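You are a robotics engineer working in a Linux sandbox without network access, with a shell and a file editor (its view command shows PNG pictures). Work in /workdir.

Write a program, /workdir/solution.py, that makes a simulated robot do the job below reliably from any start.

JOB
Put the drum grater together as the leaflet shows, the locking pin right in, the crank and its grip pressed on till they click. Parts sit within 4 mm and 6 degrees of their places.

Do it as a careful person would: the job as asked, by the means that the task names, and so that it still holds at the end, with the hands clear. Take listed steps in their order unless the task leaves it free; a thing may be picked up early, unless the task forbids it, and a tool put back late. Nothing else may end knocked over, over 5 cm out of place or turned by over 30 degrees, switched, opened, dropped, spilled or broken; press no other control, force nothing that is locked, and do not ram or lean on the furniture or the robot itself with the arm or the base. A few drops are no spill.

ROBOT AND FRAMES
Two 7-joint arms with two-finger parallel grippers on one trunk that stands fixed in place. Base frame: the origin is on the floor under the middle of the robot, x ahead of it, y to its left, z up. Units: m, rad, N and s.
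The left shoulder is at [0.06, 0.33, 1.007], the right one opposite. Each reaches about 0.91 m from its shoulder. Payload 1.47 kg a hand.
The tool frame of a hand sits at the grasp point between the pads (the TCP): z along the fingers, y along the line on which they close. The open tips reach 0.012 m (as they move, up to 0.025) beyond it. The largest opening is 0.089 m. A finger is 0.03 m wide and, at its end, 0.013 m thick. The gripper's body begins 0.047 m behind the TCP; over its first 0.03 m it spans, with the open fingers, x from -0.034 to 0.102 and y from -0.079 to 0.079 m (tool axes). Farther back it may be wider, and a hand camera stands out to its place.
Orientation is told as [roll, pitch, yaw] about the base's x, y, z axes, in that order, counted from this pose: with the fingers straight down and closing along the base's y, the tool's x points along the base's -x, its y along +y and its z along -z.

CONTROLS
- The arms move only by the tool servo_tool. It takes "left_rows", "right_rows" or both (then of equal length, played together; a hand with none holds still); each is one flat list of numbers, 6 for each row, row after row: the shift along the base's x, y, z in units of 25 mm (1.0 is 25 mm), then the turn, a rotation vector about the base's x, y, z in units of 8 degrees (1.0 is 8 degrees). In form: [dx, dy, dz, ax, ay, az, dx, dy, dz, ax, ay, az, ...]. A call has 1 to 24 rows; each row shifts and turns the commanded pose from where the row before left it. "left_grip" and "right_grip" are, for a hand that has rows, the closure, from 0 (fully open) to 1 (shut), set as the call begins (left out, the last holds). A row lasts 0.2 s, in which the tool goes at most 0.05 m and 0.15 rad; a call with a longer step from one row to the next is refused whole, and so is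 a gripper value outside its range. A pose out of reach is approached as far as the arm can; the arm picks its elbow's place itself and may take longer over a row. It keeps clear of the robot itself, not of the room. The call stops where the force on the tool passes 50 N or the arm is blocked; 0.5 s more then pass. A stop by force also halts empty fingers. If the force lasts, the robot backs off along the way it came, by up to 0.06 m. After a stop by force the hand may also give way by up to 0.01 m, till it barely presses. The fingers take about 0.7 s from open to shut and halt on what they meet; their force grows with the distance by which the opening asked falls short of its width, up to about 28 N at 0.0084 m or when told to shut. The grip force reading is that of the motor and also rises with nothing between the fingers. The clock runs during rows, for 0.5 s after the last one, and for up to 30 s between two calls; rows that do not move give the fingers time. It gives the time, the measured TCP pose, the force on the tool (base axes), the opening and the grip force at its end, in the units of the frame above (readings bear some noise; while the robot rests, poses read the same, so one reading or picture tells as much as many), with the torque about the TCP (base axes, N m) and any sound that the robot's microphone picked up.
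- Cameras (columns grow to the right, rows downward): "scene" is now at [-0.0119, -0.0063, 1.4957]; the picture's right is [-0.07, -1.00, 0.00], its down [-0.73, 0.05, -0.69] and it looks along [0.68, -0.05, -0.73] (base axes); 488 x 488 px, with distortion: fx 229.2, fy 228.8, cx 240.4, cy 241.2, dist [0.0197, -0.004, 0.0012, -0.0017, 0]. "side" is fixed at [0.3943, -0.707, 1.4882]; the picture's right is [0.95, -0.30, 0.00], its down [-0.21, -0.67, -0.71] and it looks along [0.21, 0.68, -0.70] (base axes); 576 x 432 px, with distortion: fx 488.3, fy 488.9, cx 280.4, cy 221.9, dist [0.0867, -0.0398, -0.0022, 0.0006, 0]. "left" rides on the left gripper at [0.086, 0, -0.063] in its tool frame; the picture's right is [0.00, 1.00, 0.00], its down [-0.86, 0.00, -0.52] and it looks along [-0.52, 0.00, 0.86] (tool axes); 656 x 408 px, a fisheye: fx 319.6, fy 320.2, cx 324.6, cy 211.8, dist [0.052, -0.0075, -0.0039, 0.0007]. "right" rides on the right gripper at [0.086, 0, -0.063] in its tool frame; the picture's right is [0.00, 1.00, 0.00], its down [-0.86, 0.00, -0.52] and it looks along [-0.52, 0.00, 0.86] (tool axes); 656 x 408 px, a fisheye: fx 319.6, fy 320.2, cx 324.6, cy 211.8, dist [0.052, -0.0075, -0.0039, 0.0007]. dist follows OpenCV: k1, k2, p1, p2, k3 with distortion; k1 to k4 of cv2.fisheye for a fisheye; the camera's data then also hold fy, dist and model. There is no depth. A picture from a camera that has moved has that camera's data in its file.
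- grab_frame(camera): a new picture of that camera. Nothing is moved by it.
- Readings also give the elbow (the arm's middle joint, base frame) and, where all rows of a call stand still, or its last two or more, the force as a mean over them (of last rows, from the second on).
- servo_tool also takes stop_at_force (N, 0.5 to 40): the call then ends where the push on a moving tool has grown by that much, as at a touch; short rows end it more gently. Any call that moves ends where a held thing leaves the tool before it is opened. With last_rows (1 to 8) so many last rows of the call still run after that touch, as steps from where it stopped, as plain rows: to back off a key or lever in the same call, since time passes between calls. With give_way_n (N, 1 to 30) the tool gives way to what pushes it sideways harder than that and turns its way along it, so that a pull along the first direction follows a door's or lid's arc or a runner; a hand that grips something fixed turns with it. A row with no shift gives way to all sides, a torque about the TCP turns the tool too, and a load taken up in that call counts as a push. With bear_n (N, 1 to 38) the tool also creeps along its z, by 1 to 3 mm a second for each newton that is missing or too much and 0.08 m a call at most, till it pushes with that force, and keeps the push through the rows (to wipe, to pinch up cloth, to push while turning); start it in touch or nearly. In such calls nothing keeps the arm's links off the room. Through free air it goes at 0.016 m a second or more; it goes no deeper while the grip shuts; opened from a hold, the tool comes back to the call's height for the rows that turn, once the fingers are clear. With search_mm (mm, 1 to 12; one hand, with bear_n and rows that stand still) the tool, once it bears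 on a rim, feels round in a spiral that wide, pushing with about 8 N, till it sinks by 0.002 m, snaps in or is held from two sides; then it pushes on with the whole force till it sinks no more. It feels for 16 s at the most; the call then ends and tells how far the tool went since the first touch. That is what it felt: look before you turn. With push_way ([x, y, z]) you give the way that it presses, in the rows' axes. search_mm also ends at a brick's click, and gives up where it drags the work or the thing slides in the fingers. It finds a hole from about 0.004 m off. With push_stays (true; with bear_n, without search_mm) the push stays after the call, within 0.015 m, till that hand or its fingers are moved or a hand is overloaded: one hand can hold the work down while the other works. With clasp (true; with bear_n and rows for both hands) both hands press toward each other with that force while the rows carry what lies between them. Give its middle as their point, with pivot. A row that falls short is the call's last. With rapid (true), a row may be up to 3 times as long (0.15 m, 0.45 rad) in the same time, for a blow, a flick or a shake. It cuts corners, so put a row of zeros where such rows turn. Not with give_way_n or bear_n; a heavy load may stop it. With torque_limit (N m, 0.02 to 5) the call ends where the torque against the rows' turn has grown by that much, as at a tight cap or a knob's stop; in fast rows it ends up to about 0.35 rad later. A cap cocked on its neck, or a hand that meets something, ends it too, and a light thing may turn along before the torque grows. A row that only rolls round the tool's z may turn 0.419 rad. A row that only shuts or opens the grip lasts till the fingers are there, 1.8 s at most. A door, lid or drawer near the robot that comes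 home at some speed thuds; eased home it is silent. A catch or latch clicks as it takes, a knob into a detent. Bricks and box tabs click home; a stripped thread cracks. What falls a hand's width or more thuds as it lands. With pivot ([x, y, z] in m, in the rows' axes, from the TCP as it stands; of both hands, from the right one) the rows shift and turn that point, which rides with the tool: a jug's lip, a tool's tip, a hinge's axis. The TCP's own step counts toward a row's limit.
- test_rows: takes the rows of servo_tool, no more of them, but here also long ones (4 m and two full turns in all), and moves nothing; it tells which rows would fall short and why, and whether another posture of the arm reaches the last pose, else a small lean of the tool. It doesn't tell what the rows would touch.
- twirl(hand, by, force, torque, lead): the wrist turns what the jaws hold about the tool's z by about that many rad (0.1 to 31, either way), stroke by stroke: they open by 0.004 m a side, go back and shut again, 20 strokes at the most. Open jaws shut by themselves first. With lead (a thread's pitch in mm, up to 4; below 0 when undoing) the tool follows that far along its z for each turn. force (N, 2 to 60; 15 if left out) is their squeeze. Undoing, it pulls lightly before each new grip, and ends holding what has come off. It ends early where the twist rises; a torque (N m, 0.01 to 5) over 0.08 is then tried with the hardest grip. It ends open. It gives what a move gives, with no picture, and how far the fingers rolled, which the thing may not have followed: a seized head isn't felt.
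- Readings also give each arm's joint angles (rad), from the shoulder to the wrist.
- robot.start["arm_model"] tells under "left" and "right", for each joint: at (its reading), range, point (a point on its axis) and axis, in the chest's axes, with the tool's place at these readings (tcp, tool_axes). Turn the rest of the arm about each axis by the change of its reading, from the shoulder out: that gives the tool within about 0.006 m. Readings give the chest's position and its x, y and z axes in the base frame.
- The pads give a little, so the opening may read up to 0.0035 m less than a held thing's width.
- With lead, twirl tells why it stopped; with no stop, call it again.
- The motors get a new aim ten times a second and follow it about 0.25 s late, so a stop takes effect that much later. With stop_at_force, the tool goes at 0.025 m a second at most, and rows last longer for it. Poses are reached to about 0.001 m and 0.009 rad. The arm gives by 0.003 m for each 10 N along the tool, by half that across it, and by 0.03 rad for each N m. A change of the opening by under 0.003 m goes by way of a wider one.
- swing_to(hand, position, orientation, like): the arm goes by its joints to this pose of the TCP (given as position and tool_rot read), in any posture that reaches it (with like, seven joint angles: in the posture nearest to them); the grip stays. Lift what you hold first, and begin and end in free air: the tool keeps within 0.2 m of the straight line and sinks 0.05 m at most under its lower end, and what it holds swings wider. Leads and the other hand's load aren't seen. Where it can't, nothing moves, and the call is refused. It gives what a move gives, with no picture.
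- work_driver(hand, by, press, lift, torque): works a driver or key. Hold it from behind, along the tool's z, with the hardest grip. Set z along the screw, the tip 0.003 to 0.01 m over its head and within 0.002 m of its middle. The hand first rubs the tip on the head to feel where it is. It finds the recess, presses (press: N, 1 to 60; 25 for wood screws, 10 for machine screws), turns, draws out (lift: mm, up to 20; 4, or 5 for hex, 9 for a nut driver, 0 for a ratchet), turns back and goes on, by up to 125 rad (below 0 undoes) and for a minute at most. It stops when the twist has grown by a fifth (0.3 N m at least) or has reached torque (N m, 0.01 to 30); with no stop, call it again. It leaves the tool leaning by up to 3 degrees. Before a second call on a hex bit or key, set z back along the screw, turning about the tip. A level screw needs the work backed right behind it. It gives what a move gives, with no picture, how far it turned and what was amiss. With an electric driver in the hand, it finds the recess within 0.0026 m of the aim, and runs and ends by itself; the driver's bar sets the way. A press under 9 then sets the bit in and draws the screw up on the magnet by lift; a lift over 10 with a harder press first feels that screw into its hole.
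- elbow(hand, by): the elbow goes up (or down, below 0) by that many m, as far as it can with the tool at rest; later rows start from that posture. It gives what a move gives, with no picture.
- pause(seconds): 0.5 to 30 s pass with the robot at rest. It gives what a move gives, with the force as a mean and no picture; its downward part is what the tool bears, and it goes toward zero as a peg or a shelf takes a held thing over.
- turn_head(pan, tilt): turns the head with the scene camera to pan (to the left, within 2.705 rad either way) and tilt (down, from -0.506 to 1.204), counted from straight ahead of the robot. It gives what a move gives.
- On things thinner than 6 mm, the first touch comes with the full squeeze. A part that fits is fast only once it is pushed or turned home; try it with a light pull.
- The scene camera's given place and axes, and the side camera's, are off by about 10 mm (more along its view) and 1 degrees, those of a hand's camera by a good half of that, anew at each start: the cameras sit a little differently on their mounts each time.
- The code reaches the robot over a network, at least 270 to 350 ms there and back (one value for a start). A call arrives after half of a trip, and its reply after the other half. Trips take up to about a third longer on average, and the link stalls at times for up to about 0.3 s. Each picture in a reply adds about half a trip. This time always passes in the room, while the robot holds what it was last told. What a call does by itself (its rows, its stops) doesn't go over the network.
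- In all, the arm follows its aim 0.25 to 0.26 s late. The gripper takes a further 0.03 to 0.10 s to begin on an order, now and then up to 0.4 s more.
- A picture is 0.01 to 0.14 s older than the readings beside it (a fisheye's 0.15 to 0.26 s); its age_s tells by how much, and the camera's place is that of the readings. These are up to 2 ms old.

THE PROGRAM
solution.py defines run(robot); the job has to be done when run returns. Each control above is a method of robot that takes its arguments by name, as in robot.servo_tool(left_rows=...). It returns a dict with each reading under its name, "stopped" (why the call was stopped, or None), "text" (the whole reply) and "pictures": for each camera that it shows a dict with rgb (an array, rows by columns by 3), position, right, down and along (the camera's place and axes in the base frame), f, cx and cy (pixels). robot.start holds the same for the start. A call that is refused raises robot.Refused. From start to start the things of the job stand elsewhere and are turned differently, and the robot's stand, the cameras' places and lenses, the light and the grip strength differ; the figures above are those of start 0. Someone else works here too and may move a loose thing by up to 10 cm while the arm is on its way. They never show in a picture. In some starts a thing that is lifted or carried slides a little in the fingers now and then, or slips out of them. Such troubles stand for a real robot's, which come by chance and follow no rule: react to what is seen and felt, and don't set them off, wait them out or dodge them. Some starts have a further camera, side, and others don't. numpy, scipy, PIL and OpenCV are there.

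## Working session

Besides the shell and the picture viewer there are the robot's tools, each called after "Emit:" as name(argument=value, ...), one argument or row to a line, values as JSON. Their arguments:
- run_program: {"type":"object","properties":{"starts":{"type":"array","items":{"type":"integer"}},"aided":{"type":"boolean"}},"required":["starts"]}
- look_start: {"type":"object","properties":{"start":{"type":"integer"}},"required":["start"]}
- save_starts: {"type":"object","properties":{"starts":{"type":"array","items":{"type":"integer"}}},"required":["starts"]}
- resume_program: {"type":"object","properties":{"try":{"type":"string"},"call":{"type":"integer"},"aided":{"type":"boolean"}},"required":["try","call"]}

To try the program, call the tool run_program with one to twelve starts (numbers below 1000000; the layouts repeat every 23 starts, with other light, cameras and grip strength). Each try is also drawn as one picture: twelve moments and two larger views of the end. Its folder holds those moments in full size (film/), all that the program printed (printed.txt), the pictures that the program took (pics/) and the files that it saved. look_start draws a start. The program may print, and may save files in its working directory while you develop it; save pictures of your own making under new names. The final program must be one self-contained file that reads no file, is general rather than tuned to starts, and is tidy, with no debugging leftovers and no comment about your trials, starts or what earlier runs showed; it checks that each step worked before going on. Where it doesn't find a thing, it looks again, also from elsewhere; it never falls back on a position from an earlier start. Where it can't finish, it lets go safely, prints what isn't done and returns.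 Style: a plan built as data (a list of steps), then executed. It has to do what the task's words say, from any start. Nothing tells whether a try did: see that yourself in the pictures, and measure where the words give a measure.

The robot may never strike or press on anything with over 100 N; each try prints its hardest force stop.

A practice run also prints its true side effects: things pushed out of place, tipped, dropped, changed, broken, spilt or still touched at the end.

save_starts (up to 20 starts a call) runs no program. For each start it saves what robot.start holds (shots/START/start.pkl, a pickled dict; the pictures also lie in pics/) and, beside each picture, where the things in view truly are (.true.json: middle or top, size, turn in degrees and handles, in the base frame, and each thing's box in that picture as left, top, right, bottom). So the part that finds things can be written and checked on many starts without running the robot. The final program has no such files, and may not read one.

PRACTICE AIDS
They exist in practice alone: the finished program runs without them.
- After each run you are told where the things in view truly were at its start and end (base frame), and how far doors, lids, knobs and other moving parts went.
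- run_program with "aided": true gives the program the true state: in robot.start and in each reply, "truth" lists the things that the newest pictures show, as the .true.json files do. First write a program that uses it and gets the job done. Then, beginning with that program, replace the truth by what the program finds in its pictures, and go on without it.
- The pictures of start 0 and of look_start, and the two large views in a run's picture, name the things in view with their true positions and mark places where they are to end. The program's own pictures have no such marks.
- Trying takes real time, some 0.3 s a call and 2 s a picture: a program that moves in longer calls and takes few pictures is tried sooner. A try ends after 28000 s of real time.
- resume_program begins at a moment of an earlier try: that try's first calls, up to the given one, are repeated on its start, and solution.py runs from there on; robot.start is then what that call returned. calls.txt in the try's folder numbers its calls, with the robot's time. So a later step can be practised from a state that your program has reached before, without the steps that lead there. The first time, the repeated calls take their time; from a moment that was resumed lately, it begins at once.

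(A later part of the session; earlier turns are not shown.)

```bash
cd /workdir; cat runs/009*/printed.txt | grep -v "^stopped" | sed 's/ q \[[^]]*\]//' | cut -c1-150; tail -1 runs/009*/calls.txt
```

```text
left at [0.452  0.1918 0.773 ] err [0.2 0.  0. ] 0.41 F [-0.4, 0.5, 0.5] w 0.0351 t 149.0
rest empty [0.2, 0.0, 0.4] [0.03, -0.02, 0.01] 0.0351
grip left 0.016 28.6 [-0.4, 0.6, 0.7] 152.0
rest held [-0.2, -0.4, 0.6] [0.01, -0.03, 0.01] 0.016
left at [ 0.4007 -0.0601  0.856 ] err [ 0.7  1.3 -1. ] 0.5 F [-0.5, 0.3, 0.1] w 0.0 t 161.4
left at [ 0.4223 -0.0585  0.8565] err [ 0.5 -0.5 -0.5] 0.35 F [-0.1, -0.6, 0.0] w 0.0 t 166.3
   short by (foot frame) [-0.6 -0.4  0.5] [-0.03, 0.01, -0.02]
rest  [-0.3, -0.7, 0.1] [0.02, -0.01, 0.01] 0.0
left at [ 0.4413 -0.0538  0.8559] err [-0.2  1.1 -1.1] 0.52 F [-0.6, -0.1, -0.3] w 0.0 t 170.6
   short by (foot frame) [1.1 0.1 1.1] [0.0, 0.0, -0.01]
rest  [0.1, 0.5, 0.4] [0.01, 0.04, 0.0] 0.0
left at [ 0.451  -0.0532  0.8563] err [-0.4  0.1 -0.7] 0.49 F [-0.4, -0.3, -0.6] w 0.0 t 174.1
   short by (foot frame) [0.2 0.4 0.7] [0.03, 0.0, 0.0]
rest  [0.8, 0.0, -0.7] [-0.02, 0.01, 0.02] 0.0
left at [ 0.456  -0.0525  0.8575] err [0.6 0.2 0.5] 0.35 F [-0.6, 0.0, 0.5] w 0.0 t 177.1
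   short by (foot frame) [ 0.1 -0.7 -0.5] [0.01, 0.0, -0.03]
rest  [0.1, 0.9, 0.1] [-0.01, -0.01, 0.01] 0.0
grip left 0.0349 0.1 [-0.6, 1.1, -0.6] 180.0
left at [ 0.402  -0.0609  0.857 ] err [-0.   0.2  0. ] 0.28 F [0.7, 0.0, 0.4] w 0.0349 t 181.3
   true grater foot [ 0.2  0.9 22. ] -81.0 0 [0.74, 0.784]
   true catch tub [-58.5   1.   41. ] -82.0 0 [0.756, 0.806]
   true grater column [25.6  1.  64. ] 99.0 0 [0.756, 0.852]
   true grater housing [2.44e+01 1.00e-01 1.40e+02] -81.0 0 [0.82, 0.94]
left at [0.5795 0.3212 0.7746] err [-0.9  0.2 -0.4] 0.16 F [0.2, 0.1, -0.6] w 0.0661 t 198.6
rest empty [-0.8, 0.9, 1.3] [0.01, 0.0, 0.0] 0.0661
grip left 0.046 27.8 [-0.2, -0.6, -0.5] 202.1
rest held [-0.6, 0.4, -1.4] [0.04, -0.01, 0.02] 0.046
left at [0.4722 0.1346 0.8942] err [-0.3 -0.3 -0.3] 0.37 F [-0.4, -1.0, -1.2] w 0.046 t 212.5
left at [0.4804 0.0908 0.8933] err [ 0.9  0.4 -1.2] 0.14 F [-0.6, 1.6, -0.4] w 0.046 t 218.2
   short by (foot frame) [ 0.2 -0.9  1.2] [0.02, -0.03, 0.0]
rest  [-0.5, 1.1, -0.3] [0.0, 0.0, -0.01] 0.046
left at [0.4841 0.055  0.8944] err [-0.8 -0.9 -0.1] 0.12 F [-0.2, -0.4, -1.2] w 0.046 t 222.9
   short by (foot frame) [-0.7  0.9  0.1] [0.03, -0.02, 0.04]
rest  [-0.2, 1.2, -0.7] [0.03, 0.03, -0.01] 0.046
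left at [0.488  0.0357 0.8943] err [-0.  -0.4 -0.2] 0.12 F [0.4, -0.3, -1.4] w 0.046 t 226.7
   short by (foot frame) [-0.4  0.1  0.2] [0.09, 0.02, -0.01]
rest  [-0.2, 0.3, -1.1] [0.04, 0.02, 0.0] 0.046
left at [0.4909 0.0204 0.8941] err [ 0.6 -0.9 -0.4] 0.12 F [0.0, -0.1, -1.6] w 0.046 t 230.0
   short by (foot frame) [-1.  -0.4  0.4] [0.06, 0.01, 0.01]
rest  [-0.1, 0.9, -0.7] [0.01, 0.03, 0.01] 0.046
left at [0.4925 0.0141 0.8946] err [0.8 1.7 0.1] 0.52 F [-0.5, 2.6, -0.4] w 0.046 t 232.9
   short by (foot frame) [ 1.6 -1.  -0.1] [0.25, 0.09, -0.02]
rest  [-0.5, 2.3, -0.5] [0.27, 0.06, 0.02] 0.046
   true grater foot [ 0.2  0.9 22. ] -81.0 0 [0.74, 0.784]
   true catch tub [-58.5   1.   41. ] -82.0 0 [0.756, 0.806]
   true grater column [26.5  0.8 65. ] 99.0 3 [0.756, 0.853]
   true grater housing [ 28.7   1.5 141. ] -81.0 2 [0.819, 0.942]
   true grater drum [ 27.5   0.6 147. ] 55.0 90 [0.863, 0.91]
right at [ 0.5027 -0.3635  0.7707] err [ 0.1 -0.9  0.2] 0.41 F [0.4, 0.8, 0.2] w 0.0312 t 242.9
rest empty [-0.9, 0.6, 0.1] [-0.05, 0.0, -0.01] 0.0312
grip right 0.0115 27.3 [-0.1, 0.3, 0.3] 245.8
rest held [-0.4, -0.1, -0.5] [0.0, -0.01, 0.0] 0.0115
right at [ 0.5488 -0.1334  0.9018] err [-0.2  0.   0.3] 0.52 F [0.7, 0.1, -1.0] w 0.0115 t 254.8
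right at [ 0.5464 -0.1202  0.9012] err [-0.3 -1.6 -0.3] 0.34 F [1.2, 0.2, -2.6] w 0.0115 t 260.6
   short by (foot frame) [-1.5  0.5  0.3] [-0.02, -0.07, 0.05]
rest  [1.2, 0.1, -3.5] [-0.03, -0.09, -0.02] 0.0115
[-1.9, 4.7, 0.4]
right at [ 0.5451 -0.1116  0.9015] err [-0.5  0.1  0. ] 0.32 F [1.3, 0.0, -3.9] w 0.0115 t 264.7
   short by (foot frame) [0.2 0.5 0. ] [-0.05, -0.15, 0.02]
rest  [0.6, 0.1, -4.2] [0.01, -0.1, 0.04] 0.0115
[-0.7, 3.9, 0.8]
right at [ 0.5454 -0.109   0.9009] err [ 0.4 -1.3 -0.6] 0.33 F [2.3, -2.7, -2.4] w 0.0115 t 267.8
   > heard: snap
   short by (foot frame) [-1.3 -0.2  0.6] [0.0, -0.08, 0.01]
rest  [1.4, -2.7, -3.6] [0.04, -0.08, 0.04] 0.0115
[-2.0, 6.0, 1.2]
right at [ 0.5457 -0.1067  0.901 ] err [ 1.4 -2.9 -0.5] 0.31 F [2.8, -8.7, -1.5] w 0.0115 t 271.3
   short by (foot frame) [-3.1 -0.9  0.5] [-0.06, -0.05, 0.06]
rest  [2.7, -8.6, -2.4] [-0.07, -0.08, 0.11] 0.0115
[-2.2, 8.5, 0.7]
right at [ 0.5457 -0.1035  0.9007] err [ 2.  -3.7 -0.8] 0.52 F [5.0, -13.5, -2.3] w 0.0115 t 275.3
   short by (foot frame) [-3.9 -1.4  0.8] [-0.26, 0.01, 0.13]
rest  [5.2, -13.0, -2.4] [-0.25, 0.0, 0.07] 0.0115
[-5.8, 12.9, -0.9]
   true grater foot [ 0.2  0.9 22. ] -81.0 0 [0.74, 0.784]
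   true catch tub [-58.3   1.9  41. ] -82.0 0 [0.756, 0.806]
   true grater column [24.6  1.1 64. ] 99.0 0 [0.756, 0.852]
   true grater housing [ 24.6   1.1 140. ] -81.0 0 [0.82, 0.94]
   true grater drum [ 22.7   2.4 146. ] 2.0 90 [0.863, 0.909]
   true grater crank [ 93.3  32.9 146. ] 9.0 90 [0.874, 0.898]
175 280.4 s grab_frame
```

```bash
cd /workdir && ls && ls dev runs && wc -l dev/*.py
```

```text
dev
dims.pkl
dims_1.pkl
dims_2.2.pkl
pics
runs
shots
solution.py
start0
tab.py
dev:
armblob.py
cam.py
dims.py
dims2.py
dims3.py
e1.py
e2.py
e3.py
e4.py
e5.py
geo.py
kin.py
mlib.py
models0.py
mont.py
ortho.py
rect.py
xlib.py

runs:
003_start0
004_start11
005_start11
006_start11
007_start11
008_start11
008_start12
008_start4
009_start11
    1 dev/armblob.py
   33 dev/cam.py
   73 dev/dims.py
    8 dev/dims2.py
   24 dev/dims3.py
    9 dev/e1.py
   32 dev/e2.py
   19 dev/e3.py
   15 dev/e4.py
   22 dev/e5.py
   83 dev/geo.py
   26 dev/kin.py
   52 dev/mlib.py
   32 dev/models0.py
   16 dev/mont.py
   17 dev/ortho.py
   11 dev/rect.py
   38 dev/xlib.py
  511 total
```

```bash
cd /workdir && cat dev/kin.py dev/mlib.py dev/xlib.py
```

```text
import numpy as np
from scipy.spatial.transform import Rotation as Rot
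def skew(a): return np.array([[0,-a[2],a[1]],[a[2],0,-a[0]],[-a[1],a[0],0]])
class Arm:
    def __init__(s,start,h):
        m=start['arm_model'][h]; c=np.array(start['chest position']); A=np.array(start['chest axes']).T
        s.at=np.array(m['at']); s.lo,s.hi=np.array(m['range']).T
        s.pt=np.array(m['point'])@A.T+c; ax=np.array(m['axis'])@A.T; s.ax=ax/np.linalg.norm(ax,axis=1)[:,None]
        s.K=[skew(a) for a in s.ax]; s.K2=[k@k for k in s.K]
        s.tcp=A@np.array(m['tcp'])+c; s.Rt=Rot.from_matrix(A@np.array(m['tool_axes']).T).as_matrix()
    def fk(s,q):
        R=np.eye(3); t=np.zeros(3); P=np.zeros((7,3)); W=np.zeros((7,3))
        for i in range(7):
            P[i]=R@s.pt[i]+t; W[i]=R@s.ax[i]; d=q[i]-s.at[i]
            R=R@(np.eye(3)+np.sin(d)*s.K[i]+(1-np.cos(d))*s.K2[i]); t=P[i]-R@s.pt[i]
        return R@s.tcp+t,R@s.Rt,P,W
    def ik(s,p,R,q0,it=60,margin=0.03):
        q=np.array(q0,float)
        for _ in range(it):
            a,Ra,P,W=s.fk(q); e=np.r_[p-a,0.2*Rot.from_matrix(R@Ra.T).as_rotvec()]
            n=np.linalg.norm(e)
            if n<2e-4: break
            J=np.r_[np.cross(W,a-P).T,0.2*W.T]
            if n>0.08: e*=0.08/n
            q=np.clip(q+J.T@np.linalg.solve(J@J.T+2e-4*np.eye(6),e),s.lo+margin,s.hi-margin)
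        return q,n
import pickle
R0=np.diag([-1.,1.,-1.])
def rpy(r,p,y): return Rot.from_euler('xyz',[r,p,y]).as_matrix()@R0
def D(*a): return [np.radians(x) for x in a]
def rv(v): return Rot.from_rotvec(v).as_matrix()
def Rx(a): return rv([np.radians(a),0,0])
def Ry(a): return rv([0,np.radians(a),0])
def Rz(a): return rv([0,0,np.radians(a)])
def path(p0,Ra,p1,Rb,lap=0,v=0.045,w=0.14):
    c=np.cross(Ra[:,2],Rb[:,2]); n=np.linalg.norm(c); t=c/max(n,1e-9)*np.arctan2(n,Ra[:,2]@Rb[:,2])
    M=(rv(t)@Ra).T@Rb; phi=np.arctan2(M[1,0],M[0,0]); phi-=lap*2*np.pi*np.sign(phi)
    k=max(1,int(np.ceil(max(np.linalg.norm(p1-p0)/v,np.hypot(np.linalg.norm(t),phi)/w))))
    return [(p0+(p1-p0)*s,rv(t*s)@Ra@rv([0,0,phi*s])) for s in np.arange(1,k+1)/k]
class Bot:
    def __init__(s,robot):
        s.r=robot; s.last=robot.start; s.arm={h:Arm(robot.start,h) for h in('left','right')} if 'arm_model' in robot.start else None
        s.log=[]
    def pose(s,h):
        return np.array(s.last[h+'_position']), rpy(*s.last[h+'_tool_rot'])
    def q(s,h): return np.array(s.last[h+'_joint angles'])
    def cost(s,h,ps):
        if s.arm is None: return 0
        q=s.q(h); c=0
        for p,R in ps[::2]+ps[-1:]:
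            q1,e=s.arm[h].ik(p,R,q,15); c+=np.abs(q1-q)[:6].sum()+100*e; q=q1
        return c
    def follow(s,h,ps,grip=None,**kw):
        p0,Ra=s.pose(h); rows=[]
        for p,R in ps:
            rows.append(list((p-p0)/0.025)+list(Rot.from_matrix(R@Ra.T).as_rotvec()/np.radians(8))); p0,Ra=p,R
        while rows:
            a={h+'_rows':[float(x) for r in rows[:24] for x in r]}; rows=rows[24:]
            if grip is not None: a[h+'_grip']=grip
            s.last=s.r.servo_tool(**a,**kw)
            if s.last['stopped']: print('stopped',s.last['stopped']); break
    def move(s,h,p=None,R=None,grip=None,v=0.045,w=0.14,quiet=False,**kw):
        p0,Ra=s.pose(h); p=p0 if p is None else np.array(p,float); R=Ra if R is None else R
        a=path(p0,Ra,p,R,0,v,w)
        if Rot.from_matrix(R@Ra.T).magnitude()>0.3:
            b=path(p0,Ra,p,R,1,v,w)
            if s.cost(h,b)+0.5<s.cost(h,a): a=b
        s.follow(h,a,grip,**kw)
        p1,R1=s.pose(h)
        if not quiet: print(h,'at',p1,'err',np.round((p1-p)*1000,1),np.round(np.degrees(Rot.from_matrix(R1@R.T).magnitude()),2),'q',np.round(s.q(h),2),'F',s.last[h+'_ft_force'],'w',s.last[h+'_grip_width'],'t',s.last['time'])
        return s.last
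    def snap(s,c,tag=''):
        s.last=s.r.pause(seconds=0.5); r=s.r.grab_frame(camera=c)
        s.log.append(dict(tag=tag,cam=c,pic=r['pictures'][c],truth=r.get('truth'),pose={h:s.pose(h) for h in('left','right')},w={h:s.last[h+'_grip_width'] for h in('left','right')},q={h:s.q(h) for h in('left','right')}))
        return r
    def save(s): pickle.dump(s.log,open('log.pkl','wb'))
def truth(r):
    return {t['name']:t for t in r['truth']}
import os
def P4(p=(0,0,0),R=None):
    T=np.eye(4); T[:3,3]=p
    if R is not None: T[:3,:3]=R
    return T
def G(p,yaw,tilt=0): return P4(np.array(p)*1e-3,Rz(yaw)@Ry(-tilt)@R0)
def sh(T,d): return P4(T[:3,3]+np.array(d),T[:3,:3])
F=P4((0.4971,-0.0219,0.74),Rz(-81.1))
def L(x,y,z): return F@P4(np.array([x,y,z])*1e-3)
ex,ey,ez=F[:3,:3].T
class X(Bot):
    def __init__(s,robot):
        s.r=robot; s.last=robot.start; s.log=[]
        st=pickle.loads(ARM); s.arm={h:Arm(st,h) for h in('left','right')}
    def go(s,h,T,**k): return s.move(h,T[:3,3],T[:3,:3],**k)
    def T(s,h): return P4(*s.pose(h))
    def fine(s,h,T,**k):
        s.go(h,T,quiet=True,**k); s.go(h,T)
    def over(s,h,T,z=1.0,grip=None):
        cur=s.T(h); s.move(h,np.r_[cur[:2,3],max(z,cur[2,3])],quiet=True); s.move(h,np.r_[T[:2,3],z],T[:3,:3],quiet=True,grip=grip)
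    def grip(s,h,w):
        s.last=s.r.servo_tool(**{h+'_rows':[0]*6,h+'_grip':float(np.clip(1-w/0.089,0,1))}); print('grip',h,s.last[h+'_grip_width'],s.last[h+'_finger_force'],s.last[h+'_ft_force'],s.last['time'])
    def rest(s,h,tag=''):
        s.last=s.r.pause(seconds=0.6); print('rest',tag,s.last[h+'_ft_force'],s.last[h+'_ft_torque'],s.last[h+'_grip_width'])
    def pick(s,h,T,w,z=0.93):
        s.over(h,T,z,grip=float(max(0,1-(w+0.02)/0.089))); s.go(h,sh(T,(0,0,0.012)),quiet=True); s.fine(h,T); s.rest(h,'empty'); s.grip(h,0); s.go(h,sh(T,(0,0,0.03)),v=0.01,quiet=True); s.rest(h,'held')
    def push(s,h,T,f,v=0.001,**k):
        s.go(h,T,v=v,stop_at_force=f,**k); s.extra()
        print('   short by (foot frame)',np.round(F[:3,:3].T@(T[:3,3]-s.T(h)[:3,3])*1e3,1),s.last[h+'_ft_torque'])
    def extra(s):
        for l in s.last['text'].split('\n'):
            if not l.startswith(('left_','right_','chest','head','time','left joints','right joints','truth')): print('   >',l[:200])
    def tell(s,cam='side'):
        r=s.snap(cam)
        for t in r['truth']:
            if 'size' in t and 'tray' not in t['name']:
                c=np.linalg.inv(F)@np.r_[t['centre'],1]
                if np.abs(c[:2]).max()<0.16: print('   true',t['name'],np.round(c[:3]*1e3,1),t['yaw'],t['tilt'],t['foot_top_z'])
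```

```bash
cd /workdir && cat dev/e5.py; cat dev/e3.py; cat runs/009_start11/printed.txt | cut -c1-230 | tail -70
```

```text
def run(robot):
    b=X(robot); h='left'
    pin=P4((0.4865,0.1875,0.7515),Rz(-7)); g=G((-35,0,21.5),0,13)
    b.pick(h,pin@g,0.015,0.9); t=L(24,-15,95.5)@P4(R=Rz(90))@g
    b.over(h,sh(t,-0.06*ey),0.92); b.fine(h,sh(t,-0.052*ey)); b.snap(h,'pin')
    for d in(-0.03,-0.01,0.0,0.004):
        b.push(h,sh(t,d*ey),10,v=0.002); b.rest(h)
    b.grip(h,0.035); b.go(h,sh(t,-0.05*ey)); b.snap(h,'pin'); b.tell()
    drum=P4((0.5727,0.2585,0.767),Rz(-97)); g=G((-63,0,8),0,0)
    b.pick(h,drum@g,0.046,0.95); t=L(24.3,0,146.5)@g
    b.over(h,sh(t,-0.13*ex),0.95); b.fine(h,sh(t,-0.12*ex)); b.snap(h,'drum')
    for d in(-0.075,-0.04,-0.02,-0.005,0.004):
        b.push(h,sh(t,d*ex),10,v=0.003); b.rest(h)
    b.tell()
    h='right'
    cr=P4((0.4995,-0.3673,0.7555),Rz(-91.3)@Rx(90)); g=P4((-0.0048,0.015,-0.003),Rx(-90)@Rz(90)@R0)
    b.pick(h,cr@g,0.011,0.9); t=L(93,0,146.5)@P4(R=Rx(90))@P4((0,0,-0.031))@g
    b.over(h,sh(t,0.04*ex),0.95); b.fine(h,sh(t,0.03*ex)); b.snap(h,'crank')
    for d in(0.015,0.008,0.004,0,-0.004):
        b.push(h,sh(t,d*ex),25,v=0.001); b.rest(h); print(b.last['left_ft_force'])
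    b.snap(h,'crank'); b.tell()
    b.save()
def run(robot):
    b=X(robot)
    print(os.getcwd(),os.path.exists('/workdir/dims.pkl'))
    # look at the left hand from the right one
    b.go('left',P4((0.42,0.05,1.0),Rz(90)@R0)); b.go('right',P4((0.42,-0.08,1.03),Rz(90)@Ry(-45)@R0)); b.snap('right','hand')
    b.grip('left',0.03); b.snap('right','hand'); b.snap('left','fingers')
    b.go('left',P4((0.42,0.05,1.0),Rz(0)@R0)); b.snap('right','hand')
    b.go('right',P4((0.42,-0.35,1.05),R0))
    # foot weight
    g=F@G((24,0,44),90); b.pick('left',g,0.048); b.push('left',g,4); b.grip('left',0.07); b.tell()
    tub=P4((0.677,0.3145,0.744),Rz(-35.7)); g=G((0,0,50),90)
    b.pick('left',tub@g,0.056); t=L(-58,0,16)@g; b.over('left',t,0.9); b.fine('left',sh(t,(0,0,0.008))); b.snap('left','tub'); b.push('left',sh(t,(0,0,-0.008)),3); b.grip('left',0.07); b.tell()
    col=P4((0.463,0.3636,0.744),Rz(160.5)); g=G((0,0,90),270)
    b.pick('left',col@g,0.03,0.95); t=L(24,0,16)@P4(R=Rz(180))@g; b.over('left',t,0.95); b.fine('left',sh(t,(0,0,0.036))); b.snap('left','column'); b.push('left',sh(t,(0,0,-0.01)),5,v=0.002); b.grip('left',0.05); b.tell()
    b.over('left',P4((0.45,0.3,1),R0),1.0)
    hs=P4((0.6275,-0.358,0.744),Rz(-145)); g=G((0,0,122),90)
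    b.pick('right',hs@g,0.044,0.95); t=L(24,0,80)@g; b.over('right',t,1.02); b.fine('right',sh(t,(0,0,0.04))); b.snap('right','housing'); b.push('right',sh(t,(0,0,-0.01)),5,v=0.002); b.grip('right',0.06); b.tell()
    b.over('right',P4((0.45,-0.35,1),R0),1.05)
    b.save()
rest  [0.1, 0.5, 0.4] [0.01, 0.04, 0.0] 0.0
left at [ 0.451  -0.0532  0.8563] err [-0.4  0.1 -0.7] 0.49 q [ 1.05  0.32 -0.23  2.03 -0.18  0.68 -2.02] F [-0.4, -0.3, -0.6] w 0.0 t 174.1
   short by (foot frame) [0.2 0.4 0.7] [0.03, 0.0, 0.0]
rest  [0.8, 0.0, -0.7] [-0.02, 0.01, 0.02] 0.0
left at [ 0.456  -0.0525  0.8575] err [0.6 0.2 0.5] 0.35 q [ 1.04  0.33 -0.23  2.01 -0.18  0.7  -2.02] F [-0.6, 0.0, 0.5] w 0.0 t 177.1
   short by (foot frame) [ 0.1 -0.7 -0.5] [0.01, 0.0, -0.03]
rest  [0.1, 0.9, 0.1] [-0.01, -0.01, 0.01] 0.0
grip left 0.0349 0.1 [-0.6, 1.1, -0.6] 180.0
left at [ 0.402  -0.0609  0.857 ] err [-0.   0.2  0. ] 0.28 q [ 1.11  0.24 -0.2   2.11 -0.23  0.7  -1.9 ] F [0.7, 0.0, 0.4] w 0.0349 t 181.3
   true grater foot [ 0.2  0.9 22. ] -81.0 0 [0.74, 0.784]
   true catch tub [-58.5   1.   41. ] -82.0 0 [0.756, 0.806]
   true grater column [25.6  1.  64. ] 99.0 0 [0.756, 0.852]
   true grater housing [2.44e+01 1.00e-01 1.40e+02] -81.0 0 [0.82, 0.94]
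left at [0.5795 0.3212 0.7746] err [-0.9  0.2 -0.4] 0.16 q [ 0.48  0.51 -0.48  2.03  0.37  0.69  1.21] F [0.2, 0.1, -0.6] w 0.0661 t 198.6
rest empty [-0.8, 0.9, 1.3] [0.01, 0.0, 0.0] 0.0661
grip left 0.046 27.8 [-0.2, -0.6, -0.5] 202.1
rest held [-0.6, 0.4, -1.4] [0.04, -0.01, 0.02] 0.046
left at [0.4722 0.1346 0.8942] err [-0.3 -0.3 -0.3] 0.37 q [ 0.8   0.05 -0.36  2.21  0.03  0.89  2.14] F [-0.4, -1.0, -1.2] w 0.046 t 212.5
left at [0.4804 0.0908 0.8933] err [ 0.9  0.4 -1.2] 0.14 q [ 0.83  0.14 -0.32  2.1   0.06  0.91  2.2 ] F [-0.6, 1.6, -0.4] w 0.046 t 218.2
   short by (foot frame) [ 0.2 -0.9  1.2] [0.02, -0.03, 0.0]
rest  [-0.5, 1.1, -0.3] [0.0, 0.0, -0.01] 0.046
left at [0.4841 0.055  0.8944] err [-0.8 -0.9 -0.1] 0.12 q [ 0.85  0.2  -0.29  2.02  0.07  0.93  2.25] F [-0.2, -0.4, -1.2] w 0.046 t 222.9
   short by (foot frame) [-0.7  0.9  0.1] [0.03, -0.02, 0.04]
rest  [-0.2, 1.2, -0.7] [0.03, 0.03, -0.01] 0.046
left at [0.488  0.0357 0.8943] err [-0.  -0.4 -0.2] 0.12 q [ 0.92  0.26 -0.34  1.96  0.1   0.95  2.26] F [0.4, -0.3, -1.4] w 0.046 t 226.7
   short by (foot frame) [-0.4  0.1  0.2] [0.09, 0.02, -0.01]
rest  [-0.2, 0.3, -1.1] [0.04, 0.02, 0.0] 0.046
left at [0.4909 0.0204 0.8941] err [ 0.6 -0.9 -0.4] 0.12 q [ 0.92  0.29 -0.33  1.91  0.11  0.96  2.27] F [0.0, -0.1, -1.6] w 0.046 t 230.0
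   short by (foot frame) [-1.  -0.4  0.4] [0.06, 0.01, 0.01]
rest  [-0.1, 0.9, -0.7] [0.01, 0.03, 0.01] 0.046
left at [0.4925 0.0141 0.8946] err [0.8 1.7 0.1] 0.52 q [ 0.93  0.3  -0.32  1.89  0.11  0.96  2.27] F [-0.5, 2.6, -0.4] w 0.046 t 232.9
   short by (foot frame) [ 1.6 -1.  -0.1] [0.25, 0.09, -0.02]
rest  [-0.5, 2.3, -0.5] [0.27, 0.06, 0.02] 0.046
   true grater foot [ 0.2  0.9 22. ] -81.0 0 [0.74, 0.784]
   true catch tub [-58.5   1.   41. ] -82.0 0 [0.756, 0.806]
   true grater column [26.5  0.8 65. ] 99.0 3 [0.756, 0.853]
   true grater housing [ 28.7   1.5 141. ] -81.0 2 [0.819, 0.942]
   true grater drum [ 27.5   0.6 147. ] 55.0 90 [0.863, 0.91]
right at [ 0.5027 -0.3635  0.7707] err [ 0.1 -0.9  0.2] 0.41 q [ 1.75 -1.09 -1.74  2.24 -1.27  1.15 -2.38] F [0.4, 0.8, 0.2] w 0.0312 t 242.9
rest empty [-0.9, 0.6, 0.1] [-0.05, 0.0, -0.01] 0.0312
grip right 0.0115 27.3 [-0.1, 0.3, 0.3] 245.8
rest held [-0.4, -0.1, -0.5] [0.0, -0.01, 0.0] 0.0115
right at [ 0.5488 -0.1334  0.9018] err [-0.2  0.   0.3] 0.52 q [ 2.4  -0.9  -1.67  1.84 -0.92  1.33 -2.31] F [0.7, 0.1, -1.0] w 0.0115 t 254.8
right at [ 0.5464 -0.1202  0.9012] err [-0.3 -1.6 -0.3] 0.34 q [ 2.43 -0.9  -1.67  1.84 -0.93  1.32 -2.29] F [1.2, 0.2, -2.6] w 0.0115 t 260.6
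   short by (foot frame) [-1.5  0.5  0.3] [-0.02, -0.07, 0.05]
rest  [1.2, 0.1, -3.5] [-0.03, -0.09, -0.02] 0.0115
[-1.9, 4.7, 0.4]
right at [ 0.5451 -0.1116  0.9015] err [-0.5  0.1  0. ] 0.32 q [ 2.45 -0.89 -1.68  1.83 -0.93  1.32 -2.27] F [1.3, 0.0, -3.9] w 0.0115 t 264.7
   short by (foot frame) [0.2 0.5 0. ] [-0.05, -0.15, 0.02]
rest  [0.6, 0.1, -4.2] [0.01, -0.1, 0.04] 0.0115
[-0.7, 3.9, 0.8]
right at [ 0.5454 -0.109   0.9009] err [ 0.4 -1.3 -0.6] 0.33 q [ 2.46 -0.9  -1.68  1.82 -0.93  1.33 -2.27] F [2.3, -2.7, -2.4] w 0.0115 t 267.8
   > heard: snap
   short by (foot frame) [-1.3 -0.2  0.6] [0.0, -0.08, 0.01]
rest  [1.4, -2.7, -3.6] [0.04, -0.08, 0.04] 0.0115
[-2.0, 6.0, 1.2]
right at [ 0.5457 -0.1067  0.901 ] err [ 1.4 -2.9 -0.5] 0.31 q [ 2.48 -0.9  -1.69  1.81 -0.93  1.33 -2.27] F [2.8, -8.7, -1.5] w 0.0115 t 271.3
   short by (foot frame) [-3.1 -0.9  0.5] [-0.06, -0.05, 0.06]
rest  [2.7, -8.6, -2.4] [-0.07, -0.08, 0.11] 0.0115
[-2.2, 8.5, 0.7]
right at [ 0.5457 -0.1035  0.9007] err [ 2.  -3.7 -0.8] 0.52 q [ 2.49 -0.9  -1.7   1.81 -0.93  1.34 -2.26] F [5.0, -13.5, -2.3] w 0.0115 t 275.3
   short by (foot frame) [-3.9 -1.4  0.8] [-0.26, 0.01, 0.13]
rest  [5.2, -13.0, -2.4] [-0.25, 0.0, 0.07] 0.0115
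[-5.8, 12.9, -0.9]
   true grater foot [ 0.2  0.9 22. ] -81.0 0 [0.74, 0.784]
   true catch tub [-58.3   1.9  41. ] -82.0 0 [0.756, 0.806]
   true grater column [24.6  1.1 64. ] 99.0 0 [0.756, 0.852]
   true grater housing [ 24.6   1.1 140. ] -81.0 0 [0.82, 0.94]
   true grater drum [ 22.7   2.4 146. ] 2.0 90 [0.863, 0.909]
   true grater crank [ 93.3  32.9 146. ] 9.0 90 [0.874, 0.898]
```

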